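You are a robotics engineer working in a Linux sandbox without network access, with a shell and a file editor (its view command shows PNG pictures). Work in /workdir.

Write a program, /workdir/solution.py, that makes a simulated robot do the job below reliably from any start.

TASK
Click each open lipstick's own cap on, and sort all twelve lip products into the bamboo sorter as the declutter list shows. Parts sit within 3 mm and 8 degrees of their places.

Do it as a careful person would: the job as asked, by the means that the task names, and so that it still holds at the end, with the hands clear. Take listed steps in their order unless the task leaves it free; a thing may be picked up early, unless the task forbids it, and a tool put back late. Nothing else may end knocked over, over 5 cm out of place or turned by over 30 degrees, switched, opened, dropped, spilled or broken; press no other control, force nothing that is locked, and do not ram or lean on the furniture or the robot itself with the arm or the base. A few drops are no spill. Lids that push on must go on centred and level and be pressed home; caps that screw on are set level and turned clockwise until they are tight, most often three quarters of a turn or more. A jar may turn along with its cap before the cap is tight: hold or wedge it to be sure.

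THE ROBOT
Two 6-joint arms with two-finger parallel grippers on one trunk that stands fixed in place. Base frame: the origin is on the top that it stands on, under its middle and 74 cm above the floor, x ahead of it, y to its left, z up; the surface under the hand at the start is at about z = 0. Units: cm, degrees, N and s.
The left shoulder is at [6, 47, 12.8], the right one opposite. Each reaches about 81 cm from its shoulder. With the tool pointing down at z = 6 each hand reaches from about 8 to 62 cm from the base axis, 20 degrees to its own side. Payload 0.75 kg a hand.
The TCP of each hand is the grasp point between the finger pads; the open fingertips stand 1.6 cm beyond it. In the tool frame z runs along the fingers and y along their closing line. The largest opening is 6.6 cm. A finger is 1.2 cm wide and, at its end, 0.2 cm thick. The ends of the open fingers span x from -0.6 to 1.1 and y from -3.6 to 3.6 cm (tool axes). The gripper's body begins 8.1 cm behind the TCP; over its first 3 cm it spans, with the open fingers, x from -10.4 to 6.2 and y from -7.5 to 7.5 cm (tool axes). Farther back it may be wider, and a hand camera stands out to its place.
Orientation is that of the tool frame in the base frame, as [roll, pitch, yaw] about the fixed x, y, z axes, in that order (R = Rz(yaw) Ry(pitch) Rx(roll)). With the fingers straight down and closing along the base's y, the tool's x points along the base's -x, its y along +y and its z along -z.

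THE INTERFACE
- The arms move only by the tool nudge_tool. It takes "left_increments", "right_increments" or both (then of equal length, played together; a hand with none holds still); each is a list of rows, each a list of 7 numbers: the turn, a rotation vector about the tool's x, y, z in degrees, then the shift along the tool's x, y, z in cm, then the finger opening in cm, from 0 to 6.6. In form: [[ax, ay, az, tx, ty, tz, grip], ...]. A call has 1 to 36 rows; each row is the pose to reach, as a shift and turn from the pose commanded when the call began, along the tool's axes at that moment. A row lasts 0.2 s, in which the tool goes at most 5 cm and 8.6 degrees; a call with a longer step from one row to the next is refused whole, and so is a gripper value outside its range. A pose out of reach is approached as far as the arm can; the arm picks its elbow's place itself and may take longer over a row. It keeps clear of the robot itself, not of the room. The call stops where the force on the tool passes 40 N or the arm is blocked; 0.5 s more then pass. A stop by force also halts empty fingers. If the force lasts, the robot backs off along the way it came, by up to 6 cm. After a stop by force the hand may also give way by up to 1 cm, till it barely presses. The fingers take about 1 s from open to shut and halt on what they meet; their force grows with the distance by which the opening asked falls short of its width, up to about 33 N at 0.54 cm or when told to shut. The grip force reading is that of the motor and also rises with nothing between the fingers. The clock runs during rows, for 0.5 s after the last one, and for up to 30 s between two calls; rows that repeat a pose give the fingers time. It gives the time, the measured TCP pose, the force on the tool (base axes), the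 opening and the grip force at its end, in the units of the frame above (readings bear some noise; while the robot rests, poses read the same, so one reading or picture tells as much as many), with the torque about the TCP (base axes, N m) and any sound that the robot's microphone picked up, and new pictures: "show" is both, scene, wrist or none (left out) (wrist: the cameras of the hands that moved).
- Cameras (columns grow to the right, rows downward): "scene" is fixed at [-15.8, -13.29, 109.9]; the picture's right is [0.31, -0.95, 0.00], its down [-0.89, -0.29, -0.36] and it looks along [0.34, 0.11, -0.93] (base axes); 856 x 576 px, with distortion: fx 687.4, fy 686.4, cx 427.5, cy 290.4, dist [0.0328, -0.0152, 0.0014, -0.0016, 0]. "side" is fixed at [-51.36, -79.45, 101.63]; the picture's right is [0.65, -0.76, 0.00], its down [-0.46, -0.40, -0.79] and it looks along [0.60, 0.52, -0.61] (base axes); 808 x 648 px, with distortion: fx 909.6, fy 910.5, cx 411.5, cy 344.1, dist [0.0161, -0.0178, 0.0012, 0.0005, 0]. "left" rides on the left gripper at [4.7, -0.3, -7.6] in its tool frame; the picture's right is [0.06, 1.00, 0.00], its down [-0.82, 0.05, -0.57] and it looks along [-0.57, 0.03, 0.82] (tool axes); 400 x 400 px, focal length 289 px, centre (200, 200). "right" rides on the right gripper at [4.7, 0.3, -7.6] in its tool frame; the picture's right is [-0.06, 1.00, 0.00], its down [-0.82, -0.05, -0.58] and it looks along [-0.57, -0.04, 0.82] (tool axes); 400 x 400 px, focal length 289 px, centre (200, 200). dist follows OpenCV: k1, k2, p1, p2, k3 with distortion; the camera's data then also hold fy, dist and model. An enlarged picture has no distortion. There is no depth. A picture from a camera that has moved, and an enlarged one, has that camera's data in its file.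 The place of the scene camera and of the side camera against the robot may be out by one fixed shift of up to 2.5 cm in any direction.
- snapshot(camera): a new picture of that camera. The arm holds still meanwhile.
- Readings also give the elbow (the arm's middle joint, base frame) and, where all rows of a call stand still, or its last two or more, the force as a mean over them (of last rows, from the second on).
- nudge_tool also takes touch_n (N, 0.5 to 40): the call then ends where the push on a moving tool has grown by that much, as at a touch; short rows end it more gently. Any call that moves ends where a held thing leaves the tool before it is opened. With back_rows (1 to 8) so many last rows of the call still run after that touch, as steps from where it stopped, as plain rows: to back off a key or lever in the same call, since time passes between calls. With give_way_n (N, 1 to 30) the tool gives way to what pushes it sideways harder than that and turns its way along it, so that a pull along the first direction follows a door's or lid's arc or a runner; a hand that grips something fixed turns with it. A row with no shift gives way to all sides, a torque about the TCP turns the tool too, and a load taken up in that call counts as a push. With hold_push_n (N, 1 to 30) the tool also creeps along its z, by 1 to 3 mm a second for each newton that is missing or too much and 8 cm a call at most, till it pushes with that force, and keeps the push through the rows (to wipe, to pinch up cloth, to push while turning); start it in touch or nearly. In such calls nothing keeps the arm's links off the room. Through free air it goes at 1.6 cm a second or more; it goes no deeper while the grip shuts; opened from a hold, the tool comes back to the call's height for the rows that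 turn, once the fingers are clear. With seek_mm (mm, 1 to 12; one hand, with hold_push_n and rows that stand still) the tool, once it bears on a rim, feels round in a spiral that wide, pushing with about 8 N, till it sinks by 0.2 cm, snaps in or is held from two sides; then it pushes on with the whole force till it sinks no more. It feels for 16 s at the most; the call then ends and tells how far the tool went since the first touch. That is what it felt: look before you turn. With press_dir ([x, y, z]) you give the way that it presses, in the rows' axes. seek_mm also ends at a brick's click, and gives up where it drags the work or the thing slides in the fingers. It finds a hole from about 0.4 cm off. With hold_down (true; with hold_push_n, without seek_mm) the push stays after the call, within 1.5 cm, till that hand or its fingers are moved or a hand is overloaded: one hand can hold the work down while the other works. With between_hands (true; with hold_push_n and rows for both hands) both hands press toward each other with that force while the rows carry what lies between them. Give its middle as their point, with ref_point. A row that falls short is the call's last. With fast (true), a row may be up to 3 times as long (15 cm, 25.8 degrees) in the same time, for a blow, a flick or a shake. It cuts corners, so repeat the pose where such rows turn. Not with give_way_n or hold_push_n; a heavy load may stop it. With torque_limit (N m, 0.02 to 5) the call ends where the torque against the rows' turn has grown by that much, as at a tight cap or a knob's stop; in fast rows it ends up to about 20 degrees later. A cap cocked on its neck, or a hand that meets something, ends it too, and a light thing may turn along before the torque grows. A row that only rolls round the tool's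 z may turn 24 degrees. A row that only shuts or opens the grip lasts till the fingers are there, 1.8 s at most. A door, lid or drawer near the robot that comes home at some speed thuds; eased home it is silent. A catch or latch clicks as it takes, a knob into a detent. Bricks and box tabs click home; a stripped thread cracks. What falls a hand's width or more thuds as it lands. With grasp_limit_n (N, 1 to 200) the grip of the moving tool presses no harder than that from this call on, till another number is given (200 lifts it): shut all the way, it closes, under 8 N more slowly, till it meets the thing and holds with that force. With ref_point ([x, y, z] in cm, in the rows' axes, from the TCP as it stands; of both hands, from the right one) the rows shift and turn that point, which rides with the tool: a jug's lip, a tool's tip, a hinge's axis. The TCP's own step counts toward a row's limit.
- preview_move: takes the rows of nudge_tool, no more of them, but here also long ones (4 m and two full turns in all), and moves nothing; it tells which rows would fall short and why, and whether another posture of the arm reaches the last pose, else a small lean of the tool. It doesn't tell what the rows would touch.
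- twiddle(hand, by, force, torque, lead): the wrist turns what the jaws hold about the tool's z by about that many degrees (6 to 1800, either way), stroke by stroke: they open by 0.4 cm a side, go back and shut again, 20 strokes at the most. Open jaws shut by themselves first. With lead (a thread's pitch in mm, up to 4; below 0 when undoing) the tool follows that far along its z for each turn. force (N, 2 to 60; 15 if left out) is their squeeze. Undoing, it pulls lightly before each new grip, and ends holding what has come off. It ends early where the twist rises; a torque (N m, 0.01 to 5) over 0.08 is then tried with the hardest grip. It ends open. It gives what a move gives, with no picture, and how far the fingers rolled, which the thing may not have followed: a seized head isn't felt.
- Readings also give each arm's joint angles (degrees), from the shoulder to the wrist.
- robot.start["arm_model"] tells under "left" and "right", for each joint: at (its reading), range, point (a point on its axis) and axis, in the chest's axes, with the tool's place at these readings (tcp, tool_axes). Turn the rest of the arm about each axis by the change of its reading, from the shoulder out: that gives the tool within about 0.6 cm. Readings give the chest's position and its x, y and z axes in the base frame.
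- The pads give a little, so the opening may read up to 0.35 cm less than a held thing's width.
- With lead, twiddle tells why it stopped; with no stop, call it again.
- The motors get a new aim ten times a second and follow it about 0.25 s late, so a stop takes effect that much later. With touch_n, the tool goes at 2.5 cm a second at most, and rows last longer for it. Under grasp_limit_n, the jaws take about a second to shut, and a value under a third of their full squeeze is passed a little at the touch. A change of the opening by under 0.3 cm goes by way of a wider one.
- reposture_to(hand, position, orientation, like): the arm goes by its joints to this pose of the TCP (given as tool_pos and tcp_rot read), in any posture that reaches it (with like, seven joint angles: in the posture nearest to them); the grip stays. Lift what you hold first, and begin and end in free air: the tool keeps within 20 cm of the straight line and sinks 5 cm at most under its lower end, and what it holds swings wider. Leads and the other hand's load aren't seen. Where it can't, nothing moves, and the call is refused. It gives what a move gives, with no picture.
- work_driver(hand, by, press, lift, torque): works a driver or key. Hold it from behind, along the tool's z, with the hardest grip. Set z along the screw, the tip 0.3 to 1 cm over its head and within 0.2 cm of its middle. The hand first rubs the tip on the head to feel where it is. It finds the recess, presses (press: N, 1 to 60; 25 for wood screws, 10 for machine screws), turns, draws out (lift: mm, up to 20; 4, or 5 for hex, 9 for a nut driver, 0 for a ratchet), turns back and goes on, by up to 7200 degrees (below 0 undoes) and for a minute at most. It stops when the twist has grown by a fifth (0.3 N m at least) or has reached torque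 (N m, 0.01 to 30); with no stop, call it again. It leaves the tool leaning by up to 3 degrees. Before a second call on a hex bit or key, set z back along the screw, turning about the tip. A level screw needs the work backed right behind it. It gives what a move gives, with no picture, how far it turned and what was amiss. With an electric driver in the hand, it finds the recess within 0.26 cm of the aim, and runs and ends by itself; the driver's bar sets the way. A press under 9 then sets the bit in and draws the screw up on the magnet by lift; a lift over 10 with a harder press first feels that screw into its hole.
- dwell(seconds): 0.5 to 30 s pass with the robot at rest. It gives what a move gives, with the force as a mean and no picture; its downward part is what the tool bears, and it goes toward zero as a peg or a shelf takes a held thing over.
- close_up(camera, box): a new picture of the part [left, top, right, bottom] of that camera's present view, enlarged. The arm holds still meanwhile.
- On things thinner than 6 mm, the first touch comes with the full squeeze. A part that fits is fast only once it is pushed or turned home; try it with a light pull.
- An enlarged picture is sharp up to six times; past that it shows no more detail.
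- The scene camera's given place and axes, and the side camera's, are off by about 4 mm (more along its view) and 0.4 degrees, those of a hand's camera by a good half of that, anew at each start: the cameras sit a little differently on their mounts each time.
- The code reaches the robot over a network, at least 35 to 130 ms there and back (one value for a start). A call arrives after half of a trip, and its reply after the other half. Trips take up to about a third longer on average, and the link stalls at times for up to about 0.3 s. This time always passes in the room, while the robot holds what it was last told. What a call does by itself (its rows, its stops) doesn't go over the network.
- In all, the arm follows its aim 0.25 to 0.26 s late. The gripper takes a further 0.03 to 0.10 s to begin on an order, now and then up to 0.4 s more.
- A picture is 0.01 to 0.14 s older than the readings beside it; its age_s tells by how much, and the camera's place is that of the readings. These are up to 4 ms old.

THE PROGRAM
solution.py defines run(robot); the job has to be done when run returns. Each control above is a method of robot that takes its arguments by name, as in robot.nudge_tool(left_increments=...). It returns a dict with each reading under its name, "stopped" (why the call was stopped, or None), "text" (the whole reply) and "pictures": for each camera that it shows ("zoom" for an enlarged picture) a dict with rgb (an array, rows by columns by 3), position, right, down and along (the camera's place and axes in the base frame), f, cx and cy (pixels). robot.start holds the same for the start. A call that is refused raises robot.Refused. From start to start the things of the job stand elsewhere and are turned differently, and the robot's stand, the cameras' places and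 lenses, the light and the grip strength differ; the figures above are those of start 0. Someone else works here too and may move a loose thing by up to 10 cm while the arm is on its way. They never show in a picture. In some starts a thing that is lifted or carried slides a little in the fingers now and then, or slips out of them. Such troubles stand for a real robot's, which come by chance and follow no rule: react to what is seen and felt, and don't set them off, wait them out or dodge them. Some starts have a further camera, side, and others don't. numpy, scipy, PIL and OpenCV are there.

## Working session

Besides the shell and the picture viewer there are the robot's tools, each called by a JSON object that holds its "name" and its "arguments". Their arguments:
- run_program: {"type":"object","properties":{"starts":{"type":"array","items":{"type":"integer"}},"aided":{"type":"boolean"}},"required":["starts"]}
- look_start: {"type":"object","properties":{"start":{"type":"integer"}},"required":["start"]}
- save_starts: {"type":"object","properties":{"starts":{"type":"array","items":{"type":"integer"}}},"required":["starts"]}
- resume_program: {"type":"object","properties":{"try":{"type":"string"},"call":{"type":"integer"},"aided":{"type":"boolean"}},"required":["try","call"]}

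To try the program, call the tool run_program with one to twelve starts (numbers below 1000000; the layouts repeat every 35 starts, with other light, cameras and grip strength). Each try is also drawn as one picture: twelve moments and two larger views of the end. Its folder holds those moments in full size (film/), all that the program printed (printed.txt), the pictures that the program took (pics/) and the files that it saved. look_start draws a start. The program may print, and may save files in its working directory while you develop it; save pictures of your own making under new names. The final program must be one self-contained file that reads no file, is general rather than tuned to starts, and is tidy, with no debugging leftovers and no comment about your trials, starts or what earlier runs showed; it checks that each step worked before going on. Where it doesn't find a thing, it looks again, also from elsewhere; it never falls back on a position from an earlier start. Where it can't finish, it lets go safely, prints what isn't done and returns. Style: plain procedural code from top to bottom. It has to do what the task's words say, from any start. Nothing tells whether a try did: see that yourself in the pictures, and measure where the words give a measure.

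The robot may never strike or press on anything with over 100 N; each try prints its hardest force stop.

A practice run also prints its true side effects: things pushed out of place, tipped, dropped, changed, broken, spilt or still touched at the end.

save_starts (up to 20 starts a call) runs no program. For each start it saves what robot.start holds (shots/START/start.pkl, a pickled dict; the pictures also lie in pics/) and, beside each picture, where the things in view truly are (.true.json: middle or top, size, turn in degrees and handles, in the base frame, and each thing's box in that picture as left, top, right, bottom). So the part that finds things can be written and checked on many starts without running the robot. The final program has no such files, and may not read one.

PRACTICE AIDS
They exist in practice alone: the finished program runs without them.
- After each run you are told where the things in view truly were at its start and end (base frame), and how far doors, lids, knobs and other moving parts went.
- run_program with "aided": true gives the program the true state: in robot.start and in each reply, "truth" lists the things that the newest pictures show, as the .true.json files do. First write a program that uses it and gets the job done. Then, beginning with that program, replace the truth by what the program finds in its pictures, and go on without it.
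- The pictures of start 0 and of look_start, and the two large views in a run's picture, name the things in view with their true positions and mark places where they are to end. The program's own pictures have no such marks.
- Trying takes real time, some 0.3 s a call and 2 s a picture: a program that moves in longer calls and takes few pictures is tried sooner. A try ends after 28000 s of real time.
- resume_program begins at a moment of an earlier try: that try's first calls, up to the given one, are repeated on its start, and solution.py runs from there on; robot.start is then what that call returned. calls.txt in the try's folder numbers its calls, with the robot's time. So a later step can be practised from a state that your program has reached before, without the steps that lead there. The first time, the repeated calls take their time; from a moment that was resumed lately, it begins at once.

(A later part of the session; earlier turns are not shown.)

```bash
cd /workdir; wc -l src/*.py; cat src/10_geometry.py src/20_motion.py
```

```text
  136 src/10_geometry.py
  144 src/20_motion.py
  152 src/30_vision.py
  116 src/40_fixtures.py
  123 src/45_shapes.py
  143 src/50_calibration.py
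  226 src/55_finding.py
  239 src/60_planning.py
  297 src/70_handling.py
   66 src/80_job.py
 1642 total
import functools
import itertools

import cv2
import numpy as np
from scipy.optimize import least_squares
from scipy.spatial.transform import Rotation

# ---------------------------------------------------------------------------
# Geometry and kinematics
# ---------------------------------------------------------------------------

DEG = np.pi / 180
UP = np.array([0.0, 0.0, 1.0])
CORNERS = np.array(list(itertools.product((-1, 1), repeat=3)))
SIDES = ('left', 'right')
SHOULDER = {'left': np.array([6.0, 47.0, 12.8]), 'right': np.array([6.0, -47.0, 12.8])}
UPPER_ARM, UPPER_ARM_BEND, FOREARM, HAND = np.hypot(6, 30), np.arctan2(6, 30), 30.0, 20.0
FLANGE = np.array([[0, 0, 1], [0, 1, 0], [-1, 0, 0.0]])
OPEN = 6.6
inv = np.linalg.inv
norm = np.linalg.norm

W = {}  # all that is known of the robot and the table during a run


def rx(a):
    return np.array([[1, 0, 0], [0, np.cos(a), -np.sin(a)], [0, np.sin(a), np.cos(a)]])


def ry(a):
    return np.array([[np.cos(a), 0, np.sin(a)], [0, 1, 0], [-np.sin(a), 0, np.cos(a)]])


def rz(a):
    return np.array([[np.cos(a), -np.sin(a), 0], [np.sin(a), np.cos(a), 0], [0, 0, 1]])


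def unit(v):
    return v / (norm(v, axis=-1, keepdims=True) + 1e-12)


def wrap(degrees):
    return (degrees + 180) % 360 - 180


def azimuth(v):
    return np.arctan2(v[1], v[0]) / DEG


def pose(turn, place):
    T = np.eye(4)
    T[:3, :3], T[:3, 3] = turn, place
    return T


def flat(x, y, yaw, z=0.0):
    return pose(rz(yaw * DEG), [x, y, z])


def twist(x):
    """Pose from a rotation vector in degrees and a shift."""
    return pose(cv2.Rodrigues(np.asarray(x[:3], float) * DEG)[0], x[3:6])


def untwist(T):
    return np.r_[Rotation.from_matrix(T[:3, :3]).as_rotvec(degrees=True), T[:3, 3]]


def shifted(T, shift):
    return pose(T[:3, :3], T[:3, 3] + shift)


def carry(T, points):
    return np.asarray(points) @ T[:3, :3].T + T[:3, 3]


def tool_pose(place, heading, tilt):
    """Fingers down, leaning by tilt toward the heading; the hand camera looks that way too."""
    return pose(rz(heading * DEG) @ ry(-tilt * DEG) @ np.diag([-1.0, 1, -1]), place)


def arm_points(side, q):
    """Elbow, wrist and the forearm's axes."""
    upper = rz(q[0]) @ ry(q[1])
    elbow = SHOULDER[side] + upper @ [6, 0, 30]
    fore = upper @ ry(q[2] - np.pi / 2)
    return elbow, elbow + FOREARM * fore[:, 0], fore


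def forward(side, q):
    _, wrist, fore = arm_points(side, q)
    turn = fore @ rx(q[3]) @ ry(q[4]) @ rx(q[5])
    return pose(turn @ FLANGE, wrist + HAND * turn[:, 0])


def inverse(side, T):
    """Joint angles, elbow up and wrist unflipped; a stretched arm if T is too far away."""
    turn = T[:3, :3] @ FLANGE.T
    wrist = T[:3, 3] - HAND * turn[:, 0] - SHOULDER[side]
    waist, radius, span = np.arctan2(wrist[1], wrist[0]), np.hypot(*wrist[:2]), norm(wrist)
    cosine = (span ** 2 + UPPER_ARM ** 2 - FOREARM ** 2) / (2 * span * UPPER_ARM)
    upper = np.arctan2(wrist[2], radius) + np.arccos(min(cosine, 1))
    fore = np.arctan2(wrist[2] - UPPER_ARM * np.sin(upper), radius - UPPER_ARM * np.cos(upper))
    shoulder = np.pi / 2 - upper - UPPER_ARM_BEND
    M = (rz(waist) @ ry(-fore)).T @ turn
    return np.array([waist, shoulder, np.pi / 2 - shoulder - fore, np.arctan2(M[1, 0], -M[2, 0]),
                     np.arccos(np.clip(M[0, 0], -1, 1)), np.arctan2(M[0, 1], M[0, 2])])


def gravity_load(q):
    """The weight's moment about each joint, in units of about its largest value."""
    elbow = (ry(q[1]) @ [6, 0, 30])[0]
    fore = ry(q[1] + q[2] - np.pi / 2)
    rolled = fore @ rx(q[3])
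    hand = (rolled @ ry(q[4]))[:, 0]
    moment = np.cross(hand, -UP)
    outer = 1.35 * FOREARM * fore[0, 0] + 8 * hand[0]
    return np.array([0, (2.1 * elbow + outer) / 70, outer / 40, moment @ fore[:, 0], moment @ rolled[:, 1], 0])


def joint_error(q, calibration):
    """True joint angles less the ones read: zero offsets and bending under weight."""
    return (calibration[:6] + calibration[6:12] * gravity_load(q)) * DEG


def true_pose(side, read, calibration=None):
    q = inverse(side, read)
    calibration = W['calibration'][side] if calibration is None else calibration
    return shifted(forward(side, q + joint_error(q, calibration)) @ inv(forward(side, q)) @ read, calibration[18:])


def joints_for(side, T):
    """The joint readings at which the tool truly is at T."""
    q = inverse(side, shifted(T, -W['calibration'][side][18:]))
    return q - joint_error(q, W['calibration'][side])


# ---------------------------------------------------------------------------
# Moving
# ---------------------------------------------------------------------------

class Setback(Exception):
    """A step did not work out."""


def call(name, **arguments):
    """Calls the robot and keeps the readings of its reply."""
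    return remember(getattr(W['robot'], name)(**arguments))


def remember(reply):
    for side in SIDES:
        if side + '_tool_pos' in reply:
            turn = Rotation.from_euler('xyz', reply[side + '_tcp_rot'], degrees=True).as_matrix()
            W['read'][side] = pose(turn, reply[side + '_tool_pos'])
            W['width'][side] = reply[side + '_gripper_width']
    return reply


def tool(side):
    return true_pose(side, W['read'][side])


def joints(side):
    return inverse(side, W['read'][side])


def sag(q):
    """How far the joints hang below their command."""
    return (gravity_load(q) * [0, 0.72, 0, 0.5, 0.5, 0] + [0, 0, 0.05, 0, 0, 0]) * DEG


def friction(q):
    """How far the joints trail behind their command."""
    return np.array([0.17, 0.1 + 0.6 * abs(gravity_load(q)[1]), 0.45, 0.2, 0.3, 0.3]) * DEG


def play(side, aims, step=4.5, hold=1, **options):
    """Commands the tool through these poses, as the arm reads them, and returns the last reply."""
    path, last = [], W['aim'][side]
    for aim in aims:
        change = untwist(inv(last) @ aim)
        count = int(np.ceil(max(norm(change[:3]) / 7.5, norm(change[3:]) / step, 1e-6)))
        path += [last @ twist(change * (i + 1) / count) for i in range(count)]
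        last = aim
    path += [last] * hold
    for first in range(0, len(path), 36):
        part = path[first:first + 36]
        rows = [[*untwist(inv(W['aim'][side]) @ T).tolist(), W['opening'][side]] for T in part]
        reply = call('nudge_tool', **{side + '_increments': rows}, **options)
        W['aim'][side] = part[-1]
        behind = untwist(inv(W['read'][side]) @ part[-1])
        if reply['stopped']:
            W['aim'].update(W['read'])
            raise Setback(reply['stopped'])
        if norm(behind[:3]) > 7 or norm(behind[3:]) > 4.5:
            anchor(side)
            raise Setback(f'the {side} arm did not follow')
    return reply


def anchor(side):
    """Makes the commanded pose known, by ordering the arm to stay where it is."""
    q = joints(side)
    aim = forward(side, q - sag(q))
    angles = Rotation.from_matrix(aim[:3, :3]).as_euler('xyz', degrees=True)
    try:
        call('reposture_to', hand=side, position=aim[:3, 3].tolist(), orientation=angles.tolist())
    except W['robot'].Refused:
        aim = W['read'][side]
    W['aim'][side] = aim


def set_opening(side, opening, **options):
    W['opening'][side] = float(np.clip(opening, 0, OPEN))
    return play(side, [W['aim'][side]], **options)


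def straight(start, end, step=1.5):
    """Poses along a straight line, without the first."""
    change = untwist(inv(start) @ end)
    count = int(np.ceil(max(norm(change[:3]) / 5, norm(change[3:]) / step, 1e-6)))
    return [start @ twist(change * (i + 1) / count) for i in range(count)]


def joint_path(side, stations):
    """Joint readings, one to a row, that lead the tool from where it is through these true poses."""
    path = [joints(side)]
    for T in stations:
        start, change = path[-1], joints_for(side, T) - path[-1]
        count = int(np.ceil(max((np.abs(change) / DEG / [3, 3, 4, 6, 6, 6.5]).max(), 1e-6)))
        path += [start + change * (i + 1) / count for i in range(count)]


def swing(side, stations):
    """Goes through true tool poses, with the command leading by the joints' sag and friction."""
    path = joint_path(side, stations)
    lead = inverse(side, W['aim'][side]) - path[0]
    direction, aims = np.clip((lead + sag(path[0])) / friction(path[0]), -1, 1), []
    for last, q in zip(path, path[1:]):
        direction = np.clip(direction + (q - last) / (0.08 * DEG), -1, 1)
        aims.append(forward(side, q - sag(q) + friction(q) * direction))
    return play(side, aims)


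def lift(side, height):
    swing(side, [within_reach(side, T) for T in straight(tool(side), shifted(tool(side), height * UP), 0.8)])


def offset_from(side, point, goal):
    """From a point that rides on the tool to its goal."""
    return goal - carry(tool(side), point)


def sink(side, point, goal, depth):
    """One step down, which also leans back toward the goal if the point has drifted."""
    aside = offset_from(side, point, goal) * [1, 1, 0]
    shift = unit(aside) * np.clip(0.7 * (norm(aside) - 0.08), 0, 0.15) - depth * UP
    return play(side, [shifted(W['aim'][side], shift)], step=0.6, hold=0)


def close_in(side, point, goal, tolerance):
    """Brings a point that rides on the tool to the goal. Tells whether it got within about the tolerance.

    The joints stick when they reverse. So every try backs off and comes in from above along the same
    line, without turning the tool, which leaves them all ready to go on straight down.
    """
    q = joints(side)
    downward = np.where(inverse(side, shifted(W['read'][side], -UP)) >= q, 1, -1)
    downward[0] = 1
    run_up = arm_points(side, q - downward * (2 * friction(q) + 0.35 * DEG))[1] - arm_points(side, q)[1]
    for attempt in range(7):
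        offset = offset_from(side, point, goal)
        if attempt and norm(offset[:2]) < tolerance * (1 + 0.15 * (attempt - 1)) and abs(offset[2]) < 0.25:
            return True
        aim = shifted(W['aim'][side], offset * (1 if norm(offset) > 0.2 else 0.7))
        play(side, [shifted(aim, share * run_up) for share in (1, 0.9, 0.45, 0.17, 0.05, 0)], hold=0)
    return norm(offset_from(side, point, goal)[:2]) < 0.25
```

```bash
cd /workdir; cat src/60_planning.py src/70_handling.py
```

```text
# ---------------------------------------------------------------------------
# Planning: where the hands fit and what the arms reach
# ---------------------------------------------------------------------------

GRIP = np.array([0.35, 0.0, 1.0])  # the tool's point that is set on a thing's axis
GRIP_DEPTH = {'open slim': 5.0, 'open wide': 1.9, 'slim cap': 0.9, 'wide cap': 0.9,  # below the thing's top
              'slim': 1.8, 'wide': 1.5, 'pot': 0.45, 'gloss': 0.2}
FINGER = np.array([[1.6, -0.3, 0.95, 0, 0.3], [-1, -1.3, 1.45, 0.25, 1.35],  # z, then the limits in x and outward
                   [-4.5, -3, 2.8, 0.6, 2.8], [-7.2, -3, 2.8, 0.6, 2.8]])
TILTS = {0: 0, 12: 0.3, 22: 1.0, 30: 2.0, 37: 3.5, -12: 1.0, -24: 3.0}  # and what each costs
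LYING_TILTS = {62: 0, 56: 0.5, 68: 0.5}
TRAVEL_HEIGHT = 11.0
LONGEST_SPAN = 59.2  # from shoulder to wrist


def shell(low, high, step):
    """Points on the faces of a box."""
    axes = [np.linspace(a, b, 2 + int((b - a) / step)) for a, b in zip(low, high)]
    grid = np.stack(np.meshgrid(*axes), -1).reshape(-1, 3)
    return grid[((grid == low) | (grid == high)).any(1)]


HAND_BODY = np.vstack([shell((-2.2, -7.8, -10), (2.2, 7.8, -7.2), 1.5), shell((3.3, -1.4, -9.3), (6.4, 1.4, -6.6), 1.5),
                       shell((-12.3, -2.5, -13.7), (-6, 2.5, -9), 2), shell((-4, -4, -23), (4, 4, -10), 3)])


def finger_section(z, opening):
    x0, x1, y0, y1 = (np.interp(-z, -FINGER[:, 0], FINGER[:, i]) for i in range(1, 5))
    return [(x, opening / 2 + y, z) for x in np.linspace(x0, x1, 4) for y in (y0, y1)]


@functools.cache
def hand_points(opening):
    """Points on the gripper, in the tool's frame."""
    finger = np.vstack([finger_section(z, opening) for z in np.arange(1.6, -7.2, -0.7)])
    return np.vstack([finger, finger * [1, -1, 1], HAND_BODY])


def loaded_hand(side):
    """Points on the gripper and on what it holds."""
    points, held = hand_points(round(W['width'][side], 1)), W['held'][side]
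    return np.vstack([points, bounds(held['shape'], held['in_hand'])]) if held else points


def segment_distance(points, a, b):
    along = np.clip((points - a) @ (b - a) / ((b - a) @ (b - a)), 0, 1)
    return norm(points - a - along[:, None] * (b - a), axis=1)


def room_to_furniture(side, T, points):
    """The least distance from the arm, and from these points on its hand, to walls, list, pole and robot."""
    elbow, wrist, _ = arm_points(side, inverse(side, T))
    links = np.linspace(elbow, wrist, 6)

    def gap(where):
        walls = TABLE[0] + TABLE[1] - carry(inv(W['sorter']), where)[:, :2]
        board = box_distance(carry(inv(W['list'] @ SHEET), where) - [14.85, 0, -0.3], [15.2, 21.3, 0.5])
        return min(walls.min(), board.min(), segment_distance(where, np.zeros(3), np.array([-18, 0, 45])).min() - 5.5)

    own = [segment_distance(points, SHOULDER[side] * [1, 1, 0], SHOULDER[side]).min() - 9.5,
           segment_distance(points, SHOULDER[side], elbow).min() - 5]
    return min(gap(points), gap(links) - 4.5, *own)


def room_to_things(points, spared=()):
    """The least distance from points to the things on the table."""
    least, points = 9.0, points[points[:, 2] < TRAVEL_HEIGHT + 1]
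    for thing in W['things']:
        if thing['pose'] is not None and all(thing is not other for other in spared):
            near = points[(np.abs(points - middle(thing['shape'], thing['pose'])) < 6.5).all(1)]
            if len(near):
                least = min(least, distance(thing['shape'], carry(inv(thing['pose']), near)).min())
    return least


def room_to_ground(points):
    """The least distance from points to the table and the fixtures that lie on it."""
    gaps, points = [points[:, 2].min()], points[points[:, 2] < max(6, points[:, 2].min() + 1)]
    for name, top in (('sorter', SORTER_TOP), ('rack', RACK_TOP)):
        gaps.append(box_distance(carry(inv(W[name]), points), [*FOOTPRINT[name], top]).min())
    x, y, z = np.abs(carry(inv(W['tray']), points)).T
    rim = np.maximum(x - FOOTPRINT['tray'][0], y - FOOTPRINT['tray'][1])
    gaps += [overshoot(np.abs(rim + 0.3) - 0.45, z - TRAY_RIM).min(), overshoot(rim, z - TRAY_FLOOR).min()]
    gaps += [overshoot(norm(points[:, :2] - SHOULDER[side][:2], axis=1) - 11, z - 1).min() for side in SIDES]
    return min(gaps)


def strain(side, T):
    """How awkward a tool pose is for the arm; infinite if it is out of reach."""
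    waist, shoulder, elbow, roll, pitch, spin = joints_for(side, T) / DEG
    wrist = T[:3, 3] - HAND * T[:3, 2] - SHOULDER[side]
    if (norm(wrist) > LONGEST_SPAN or norm(wrist[:2]) < 12 or abs(waist) > 120 or not -95 < shoulder < 64
            or not 8 < elbow < 170 or abs(roll) > 105 or not 20 < pitch < 121 or abs(spin) > 165):
        return np.inf
    return (max(0, norm(wrist) - 50) / 8) ** 2 + (roll / 70) ** 2 + (spin / 140) ** 2 + (max(0, 20 - norm(wrist[:2])) / 8) ** 2


def within_reach(side, T):
    """T, drawn toward the shoulder if it is too far from it."""
    wrist = T[:3, 3] - HAND * T[:3, 2] - SHOULDER[side]
    excess = norm(wrist[:2]) - np.sqrt((LONGEST_SPAN - 0.3) ** 2 - wrist[2] ** 2)
    return shifted(T, -unit(wrist * [1, 1, 0]) * max(0, excess))


def raised(side, T, height):
    """T, lifted till the hand and its load are that far above the table."""
    return within_reach(side, shifted(T, UP * max(0, height - carry(T, loaded_hand(side))[:, 2].min())))


def tucked(side, bearing, reach=27):
    return tool_pose(SHOULDER[side] * [1, 1, 0] + rz(bearing * DEG) @ [reach, 0, 23], bearing, 0)


def route_room(side, stations):
    """The least clearance on the way through these poses; zero if it leaves the arm's reach."""
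    least, points = 9.0, loaded_hand(side)
    for q in joint_path(side, stations)[1::2]:
        T = true_pose(side, forward(side, q))
        least = min(least, room_to_furniture(side, T, carry(T, points[::2])))
    return least


def travel(side, goal):
    """Goes up, over the things, and down to the goal."""
    now = tool(side)
    bearings = [azimuth(T[:3, 3] - HAND * T[:3, 2] - SHOULDER[side]) for T in (now, goal)]
    up, over = raised(side, now, TRAVEL_HEIGHT), raised(side, shifted(goal, 1.5 * UP), TRAVEL_HEIGHT)
    rise, fall = ([within_reach(side, T) for T in line] for line in (straight(now, up), straight(over, goal)))
    inward = [shifted(T, rz(bearing * DEG) @ [-7, 0, 3]) for T, bearing in zip((up, over), bearings)]
    detours = ([], [tucked(side, np.mean(bearings), 36)], inward, [tucked(side, bearing, 34) for bearing in bearings],
               [inward[0], *(tucked(side, bearing, 32) for bearing in bearings), inward[1]])
    best, most = None, -np.inf
    for detour in detours:
        room = route_room(side, [up, *detour, over]) if all(strain(side, T) < np.inf for T in detour) else -np.inf
        if room > most + 0.3 or best is None:
            best, most = detour, room
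        if most > 1.8:
            break
    swing(side, [*rise, up, *best, over, over, *fall])


def park(side, bearing=0):
    travel(side, tucked(side, bearing))


def holds(thing):
    """The ways to hold a thing, each as its cost and the tool's pose in the thing's frame."""
    shape = thing['shape']
    tilts = TILTS if upright(thing['pose']) else LYING_TILTS
    slides = {0: 0, 2: 1.5, -2: 1.5} if shape == 'gloss' else {0: 0}
    options = []
    for tilt, slide in itertools.product(tilts, slides):
        tips_drop = 0.6 * (np.cos(tilt * DEG) + abs(np.sin(tilt * DEG)) - 1)
        point = [slide, 0, HEIGHT[shape] - GRIP_DEPTH[shape] + tips_drop]
        if tilts is LYING_TILTS:
            point[0] = min(0, radius(shape) - 1.0)
        options.append((tilts[tilt] + slides[slide], tool_pose(point, 0, tilt) @ pose(np.eye(3), -GRIP)))
    return options


def spun(shape, T, hold):
    """The tool poses with this hold on a thing at T; they differ by turns that leave the thing looking the same."""
    return [T @ flat(0, 0, spin) @ hold for spin in range(0, 360, 180 if shape == 'gloss' else 12)]


def approach_opening(shape):
    return round(2 * radius(shape) + 1.4, 1)


def crowding(side, T, opening, spared):
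    """The cost of the hand's being at T and just above, from how near it comes to anything; infinite if it does not fit."""
    points = carry(T, hand_points(opening))
    room = min(room_to_things(points, spared) - 0.3, room_to_ground(points[points[:, 2] > points[:, 2].min() + 0.7]) - 0.25,
               room_to_furniture(side, T, points) - 0.7)
    if room < 0 or room_to_ground(points) < 0.0:
        return np.inf
    above = within_reach(side, shifted(T, 8 * UP))
    room = min(room, room_to_furniture(side, above, carry(above, hand_points(opening))) - 0.7)
    return np.inf if room < 0 else 4 * max(0, 1 - room / 1.2) ** 2


def best_pose(side, poses, opening, spared, headroom=3.0):
    """The cheapest of these tool poses, as (cost, pose). The arm must reach the headroom above it too."""
    best = (np.inf, None)
    costs = [max(strain(side, T), strain(side, shifted(T, headroom * UP))) for T in poses]
    for i in np.argsort(costs):
        if costs[i] >= best[0]:
            break
        best = min(best, (costs[i] + crowding(side, poses[i], opening, spared), poses[i]), key=lambda option: option[0])
    return best


def plan_move(thing, goal, spared=()):
    """The best way to take a thing to the goal with one arm, as (cost, side, hold, tool pose for taking it)."""
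    shape, best, spared = thing['shape'], (np.inf, None, None, None), (thing, *spared)
    for (cost, hold), side in itertools.product(sorted(holds(thing), key=lambda option: option[0]), SIDES):
        if cost < best[0]:
            cost += best_pose(side, spun(shape, goal, hold), approach_opening(shape) - 0.4, spared, 5.0)[0]
        if cost < best[0]:
            more, start = best_pose(side, spun(shape, thing['pose'], hold), approach_opening(shape), (thing,))
            best = min(best, (cost + more, side, hold, start), key=lambda option: option[0])
    return best


def free_spots(thing, near):
    """Roomy places on the bare table, those near the given one first."""
    spots = np.stack(np.meshgrid(np.arange(8, 56, 1.5), np.arange(-44, 45, 1.5), 0), -1).reshape(-1, 3)
    gaps = [norm(spots, axis=1) - 7] + [norm(spots[:, :2] - SHOULDER[side][:2], axis=1) - 16 for side in SIDES]
    gaps += [box_distance(carry(inv(W[name]), spots), [*half, 9]) for name, half in FOOTPRINT.items()]
    gaps.append(box_distance(carry(inv(W['list']), spots) - [15, 0, 0], [20, 23, 9]))
    gaps += [distance(other['shape'], carry(inv(other['pose']), spots + UP)) - 1 for other in W['things']
             if other is not thing and other['pose'] is not None]
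    room = np.min(gaps, 0) - (GLOSS[0] - 0.5 if thing['shape'] == 'gloss' else radius(thing['shape']))
    costs, chosen = norm(spots[:, :2] - near, axis=1) + 5 * np.maximum(0, 3.5 - room), []
    for spot in spots[room > 1.2][np.argsort(costs[room > 1.2])]:
        if len(chosen) < 6 and all(norm(spot - other) > 5 for other in chosen):
            chosen.append(spot)
    return [flat(x, y, yaw) for x, y, _ in chosen for yaw in ((90, 30, -30) if thing['shape'] == 'gloss' else (0,))]


def plan_stopover(thing, goal, spared=()):
    """The best place to put a thing down on its way to the goal, as (cost, place)."""
    best = (np.inf, None)
    near = np.array([W['sorter'][0, 3] - 12, 0]) if upright(thing['pose']) else thing['pose'][:2, 3]
    spots = free_spots(thing, near)
    if thing['shape'] == 'slim' and upright(thing['pose']):
        spots = [T for T in seats('slim') if room_to_things(carry(T, [2 * UP]), (thing,)) > 0.3][:3] + spots
    for rank, spot in enumerate(spots):
        cost = 0.15 * rank + (2 if thing['shape'] == 'slim' and not sunk(spot) else 0)
        if cost < best[0]:
            cost += plan_move(thing, spot)[0]
        if cost < best[0] and goal is not None:
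            start, thing['pose'] = thing['pose'], spot
            cost += plan_move(thing, goal, spared)[0]
            thing['pose'] = start
        best = min(best, (cost, spot), key=lambda option: option[0])
    return best


# ---------------------------------------------------------------------------
# Taking, setting down and capping
# ---------------------------------------------------------------------------

GRIP_FORCE = 22
STOPOVER_COST = 4.5


def trace(*words):
    pass


def look_at(side, points, least=67):
    """A hand's picture round these points, in which other things in front of them are masked."""
    view, held = hand_view(side, points, least), W['held'][side]
    view['scale'] = pixels_per_cm(view, np.mean(points, 0))
    view['bare'] = view['hidden'].copy()
    if held:
        hide(view, casing(held['shape'], view['tool'] @ held['in_hand'], 0.08))
    return view


def casing(shape, T, margin):
    """Points round a thing whose hull just covers it."""
    if shape == 'gloss':
        return bounds(shape, T, margin)
    return carry(T, np.vstack([circle([0, 0, z], radius(shape) + margin, 16)[:, :3] for z in (-margin, HEIGHT[shape] + margin)]))


def locate(side, thing, span):
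    """Finds a thing anew with the hand's camera, within span of where it should be."""
    shape, T = thing['shape'], thing['pose']
    view = look_at(side, bounds(shape, T, span + 0.8))
    prepare_search(view)
    steps = np.linspace(-span, span, 21)
    shifts = np.stack(np.meshgrid(steps, steps, 0), -1).reshape(-1, 3)
    centre = middle(shape, T)
    yaws = (0, -5, 5, 180, 175, 185) if shape == 'gloss' else (0,) if upright(T) else (0, -8, 8, -16, 16)
    starts = []
    for yaw in yaws:
        turned = pose(rz(yaw * DEG), centre) @ pose(np.eye(3), -centre) @ T
        scores = likeness(view, thing, turned, shifts) * (1 - 0.1 * (norm(shifts, axis=1) / span) ** 2)
        starts.append((scores.max(), shifted(turned, shifts[scores.argmax()])))
    fits = [fit_thing(view, shape, start, 0.15) for _, start in sorted(starts, key=lambda item: -item[0])[:3]]
    score, share, T = max(((likeness(view, thing, T)[0], share, T) for T, share in fits), key=lambda fit: fit[0] + fit[1])
    trace('locate', thing, view, T, score, share)
    if score < FAINT or share < 0.4:
        forget(thing)
        raise Setback(f"{thing['name']} is not where it was")
    thing.update(pose=T, score=max(score, CLEAR))


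def forget(thing):
    thing['refuted'].append(thing['pose'][:3, 3])
    thing['pose'] = None


def sight_held(side):
    """Finds how the thing sits in the fingers. It may have slid or swung in them."""
    thing = W['held'][side]
    shape = thing['shape']
    if W['width'][side] < gripped_width(shape) - 0.6:
        raise Setback(f"{thing['name']} is not in the fingers")
    view = hand_view(side, bounds(shape, tool(side) @ thing['in_hand'], 0.7))
    view['scale'] = pixels_per_cm(view, middle(shape, view['tool'] @ thing['in_hand']))
    prepare_search(view)
    frame, spread = view['tool'] @ pose(np.eye(3), GRIP), [0.7, 4, 0.7, 0.2, 0.06, 0.2]
    T, share = fit_shape(view, shape, view['tool'] @ thing['in_hand'], frame, spread, 0.2)
    if share < 0.7:
        steps = np.arange(-1.5, 1.6, 0.15)
        shifts = np.stack(np.meshgrid(steps, 0, steps), -1).reshape(-1, 3) @ frame[:3, :3].T
        starts = []
        for angle in range(-28, 29, 7):
            swung = frame @ twist([0, angle, 0, 0, 0, 0]) @ inv(frame) @ view['tool'] @ thing['in_hand']
            scores = likeness(view, thing, swung, shifts)
            starts.append((scores.max(), shifted(swung, shifts[scores.argmax()])))
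        fits = [fit_shape(view, shape, start, frame, spread, 0.2) for _, start in sorted(starts, key=lambda item: -item[0])[:3]]
        T, share = max([(T, share + 0.05)] + fits, key=lambda fit: fit[1])
    trace('held', thing, view, T, likeness(view, thing, T)[0], share)
    if share < 0.35:
        raise Setback(f"{thing['name']} cannot be made out in the fingers")
    thing['in_hand'] = inv(view['tool']) @ T


def nearest_pose(side, poses):
    return max(poses, key=lambda T: np.trace(T[:3, :3].T @ tool(side)[:3, :3]))


def take(side, thing, hold, start):
    """Picks a thing up with the planned hold, and lifts it clear."""
    shape, opening = thing['shape'], approach_opening(thing['shape'])
    clear_away(side)
    W['opening'][side] = opening
    travel(side, raised(side, start, TRAVEL_HEIGHT - 0.5))
    above = GRIP_DEPTH[shape] + 1.5 if upright(thing['pose']) else 2.6
    locate(side, thing, 1.4)
    goal = nearest_pose(side, spun(shape, thing['pose'], hold))
    if crowding(side, goal, opening, (thing,)) == np.inf:
        raise Setback(f"the hand does not fit round {thing['name']} as planned")
    swing(side, [within_reach(side, T) for T in straight(tool(side), shifted(goal, (above + 0.5) * UP))])
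    locate(side, thing, 0.5)
    target = carry(nearest_pose(side, spun(shape, thing['pose'], hold)), GRIP)
    if not close_in(side, GRIP, target + above * UP, 0.12):
        raise Setback(f"the {side} hand does not get to {thing['name']}")
    for _ in range(2):
        if offset_from(side, GRIP, target)[2] < -0.15:
            sink(side, GRIP, target, -offset_from(side, GRIP, target)[2])
    trace('grip', offset_from(side, GRIP, target), untwist(inv(goal) @ tool(side))[:3])
    set_opening(side, 0, grasp_limit_n=GRIP_FORCE)
    trace('width', W['width'][side])
    if not -0.45 < W['width'][side] - gripped_width(shape) < 0.3:
        set_opening(side, opening)
        raise Setback(f"the fingers did not close on {thing['name']}")
    in_hand = inv(tool(side)) @ thing['pose']
    in_hand[1, 3] -= carry(in_hand, (HEIGHT[shape] - GRIP_DEPTH[shape]) * UP)[1]
    thing.update(in_hand=in_hand, pose=None, refuted=[])
    W['held'][side] = thing
    lift(side, 3.0)
    sight_held(side)


def gripped_width(shape):
    return 2 * (PROFILES[shape][3][1] if shape == 'open wide' else radius(shape))


def clear_away(side):
    """Parks the other arm, unless it is out of the way already."""
    other = SIDES[side == 'left']
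    if abs(tool(other)[1, 3]) < 38 or tool(other)[2, 3] < 18:
        park(other)


def carry_over(side, goal, height, spared=()):
    """Brings the held thing, turned as it is to be, to that height over its goal."""
    thing = W['held'][side]
    cost, T = best_pose(side, spun(thing['shape'], goal, inv(thing['in_hand'])), approach_opening(thing['shape']) - 0.4, spared, height)
    if cost == np.inf:
        raise Setback(f"{thing['name']} cannot be brought to its place as it is held")
    travel(side, shifted(T, height * UP))
    for _ in range(3):
        sight_held(side)
        now = tool(side) @ thing['in_hand']
        turn = correction(thing['shape'], now, goal)
        trace('askew', turn)
        if norm(turn) < (0.8 if thing['shape'] == 'gloss' else 1.5):
            break
        T = pose(twist([*turn, 0, 0, 0])[:3, :3] @ now[:3, :3], goal[:3, 3] + height * UP) @ inv(thing['in_hand'])
        top = within_reach(side, shifted(T, 1.5 * UP))
        swing(side, [*straight(tool(side), top), top, *straight(top, T, 0.7)])


def correction(shape, now, goal):
    """The turn, as a rotation vector in degrees, that a thing lacks to sit as at its goal."""
    if shape == 'gloss':
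        return min((untwist(goal @ flat(0, 0, spin) @ inv(now))[:3] for spin in (0, 180)), key=norm)
    return np.cross(now[:3, 2], goal[:3, 2]) / DEG


def sight_hollow(side, goal):
    """The goal in the sorter or rack, as this arm sees it from here."""
    name = 'sorter' if ground(goal[:3, 3]) == SORTER_TOP else 'rack'
    mouth = goal[:3, 3] * [1, 1, 0] + ground(goal[:3, 3]) * UP
    view = look_at(side, mouth + CORNERS * [6, 6, 0])
    for thing in W['things']:
        if thing['pose'] is not None and norm(thing['pose'][:3, 3] - mouth) < 20:
            hide(view, casing(thing['shape'], thing['pose'], 0.15))
    outline = placed(pose(np.eye(3), -mouth) @ W[name], FIXTURES[name][0](0.15))
    outline = outline[norm(outline[:, :3], axis=1) < 11]
    start = pose(np.eye(3), mouth)
    x, share, count, _ = fit_edges(view, lambda x: drawn(view, placed(start @ twist(x), outline)), [0.1, 0.1, 0.5, 0.3, 0.3, 0.05],
                                   np.geomspace(0.4 * view['scale'], 2.5, 6))
    trace('hollow', view, placed(start @ twist(x), outline), x, share, count)
    return start @ twist(x) @ inv(start) @ goal if share > 0.45 and count > 60 else goal


def line_up(side, goal, tolerance):
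    """Brings the foot of the held thing to the goal, and makes sure that it has not slid meanwhile."""
    thing = W['held'][side]
    for _ in range(4):
        foot = thing['in_hand'][:3, 3]
        arrived = close_in(side, foot, goal, tolerance)
        sight_held(side)
        if arrived and norm((tool(side)[:3, :3] @ (thing['in_hand'][:3, 3] - foot)) * [1, 1, 0.25]) < tolerance:
            trace('lined up', offset_from(side, thing['in_hand'][:3, 3], goal))
            return
    raise Setback(f"{thing['name']} cannot be lined up")


def push_down(side, goal, beyond, firmness):
    """Sinks the held thing to a little beyond the goal, till it clicks, or till the command leads it by firmness.

    Gives the height that is left, and whether a click was heard.
    """
    foot, lead, clicked = W['held'][side]['in_hand'][:3, 3], 0.0, False
    height = -offset_from(side, foot, goal)[2]
    while height + beyond > 0.07 and lead < firmness and not clicked:
        depth = min(0.5, max(height + 0.03, 0.25))
        heard = str(sink(side, foot, goal, depth).get('heard'))
        clicked = 'snap' in heard or 'click' in heard
        before, height = height, -offset_from(side, foot, goal)[2]
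        lead = max(0.0, lead + 0.85 * depth - (before - height))
        trace('push', offset_from(side, foot, goal), lead)
    return height, clicked


def let_go(side, T):
    """Opens the fingers, notes the thing at T, and draws the hand up off it."""
    thing, W['held'][side] = W['held'][side], None
    thing['pose'] = T
    set_opening(side, approach_opening(thing['shape']) - 0.3)
    lift(side, GRIP_DEPTH[thing['shape']] + 2.2)


def set_down(side, goal):
    """Puts the held thing on the table or into a hollow, and checks that it stays there."""
    thing, depth = W['held'][side], ground(goal[:3, 3]) - goal[2, 3]
    carry_over(side, goal, depth + 2.2)
    for _ in range(3):
        aim = sight_hollow(side, goal) if sunk(goal) else goal
        line_up(side, aim[:3, 3] + (depth + 0.6) * UP, 0.08 if sunk(goal) else 0.3)
        height, _ = push_down(side, aim[:3, 3], 0.0, 0.4)
        if height < max(0.45 * depth, 0.3):
            let_go(side, aim if sunk(goal) else level(tool(side) @ thing['in_hand']))
            return locate(side, thing, 0.5)
        lift(side, 2.0)
        sight_held(side)
    raise Setback(f"{thing['name']} does not go into its place")


def level(T):
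    return flat(T[0, 3], T[1, 3], azimuth(T[:, 0]), ground(T[:3, 3]))


def cap_seat(lipstick):
    """Where the cap is when it is on."""
    return lipstick['pose'] @ flat(0, 0, 0, CAP_SEAT[lipstick['shape']])


def click_on(side, lipstick):
    """Puts the held cap over its lipstick and presses it home."""
    cap, length = lipstick['cap'], HEIGHT[lipstick['shape']] - CAP_SEAT[lipstick['shape']]
    carry_over(side, cap_seat(lipstick), length + 2.2, (lipstick,))
    for _ in range(3):
        locate(side, lipstick, 1.2)
        line_up(side, carry(cap_seat(lipstick), (length + 0.6) * UP), 0.07)
        locate(side, lipstick, 0.3)
        if norm(offset_from(side, cap['in_hand'][:3, 3], cap_seat(lipstick)[:3, 3])[:2]) > 0.16:
            continue
        height, clicked = push_down(side, cap_seat(lipstick)[:3, 3], 0.5, 0.7)
        if clicked:
            push_down(side, cap_seat(lipstick)[:3, 3], 0.1, 0.1)
            lipstick['pose'] = shifted(lipstick['pose'], -offset_from(side, cap['in_hand'][:3, 3], cap_seat(lipstick)[:3, 3]) * [0.5, 0.5, 0])
            let_go(side, None)
            lipstick['shape'] = lipstick['kind']
            W['things'] = [thing for thing in W['things'] if thing is not cap]
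            return locate(side, lipstick, 0.5)
        lift(side, length + 2.0 - height)
        sight_held(side)
    raise Setback(f"{cap['name']} does not click on")


def move(thing, goal):
    plan = plan_move(thing, goal)
    trace('plan', thing, *plan)
    take(plan[1], thing, *plan[2:])
    set_down(plan[1], goal)


def fetch(thing, goal, spared=()):
    """Gets the thing into a hand that can bring it to the goal; if need be it is first stood up or passed across."""
    for side in SIDES:
        if W['held'][side] is thing:
            return side
    for stopovers in range(3):
        plan = plan_move(thing, goal, spared) if upright(thing['pose']) else (np.inf,)
        cost, spot = plan_stopover(thing, goal, spared) if plan[0] > STOPOVER_COST + 1 and stopovers < 2 else (np.inf, None)
        if cost == np.inf and not upright(thing['pose']):
            cost, spot = plan_stopover(thing, None)
        if cost + STOPOVER_COST >= plan[0]:
            break
        move(thing, spot)
    if plan[0] == np.inf:
        raise Setback(f"no hand has room to move {thing['name']}")
    trace('plan', thing, *plan)
    take(plan[1], thing, *plan[2:])
    return plan[1]


def cap_lipstick(lipstick):
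    click_on(fetch(lipstick['cap'], cap_seat(lipstick), (lipstick,)), lipstick)


def sort_product(product):
    goal = hollow(product['kind'], product['section'])
    set_down(fetch(product, goal), goal)
```

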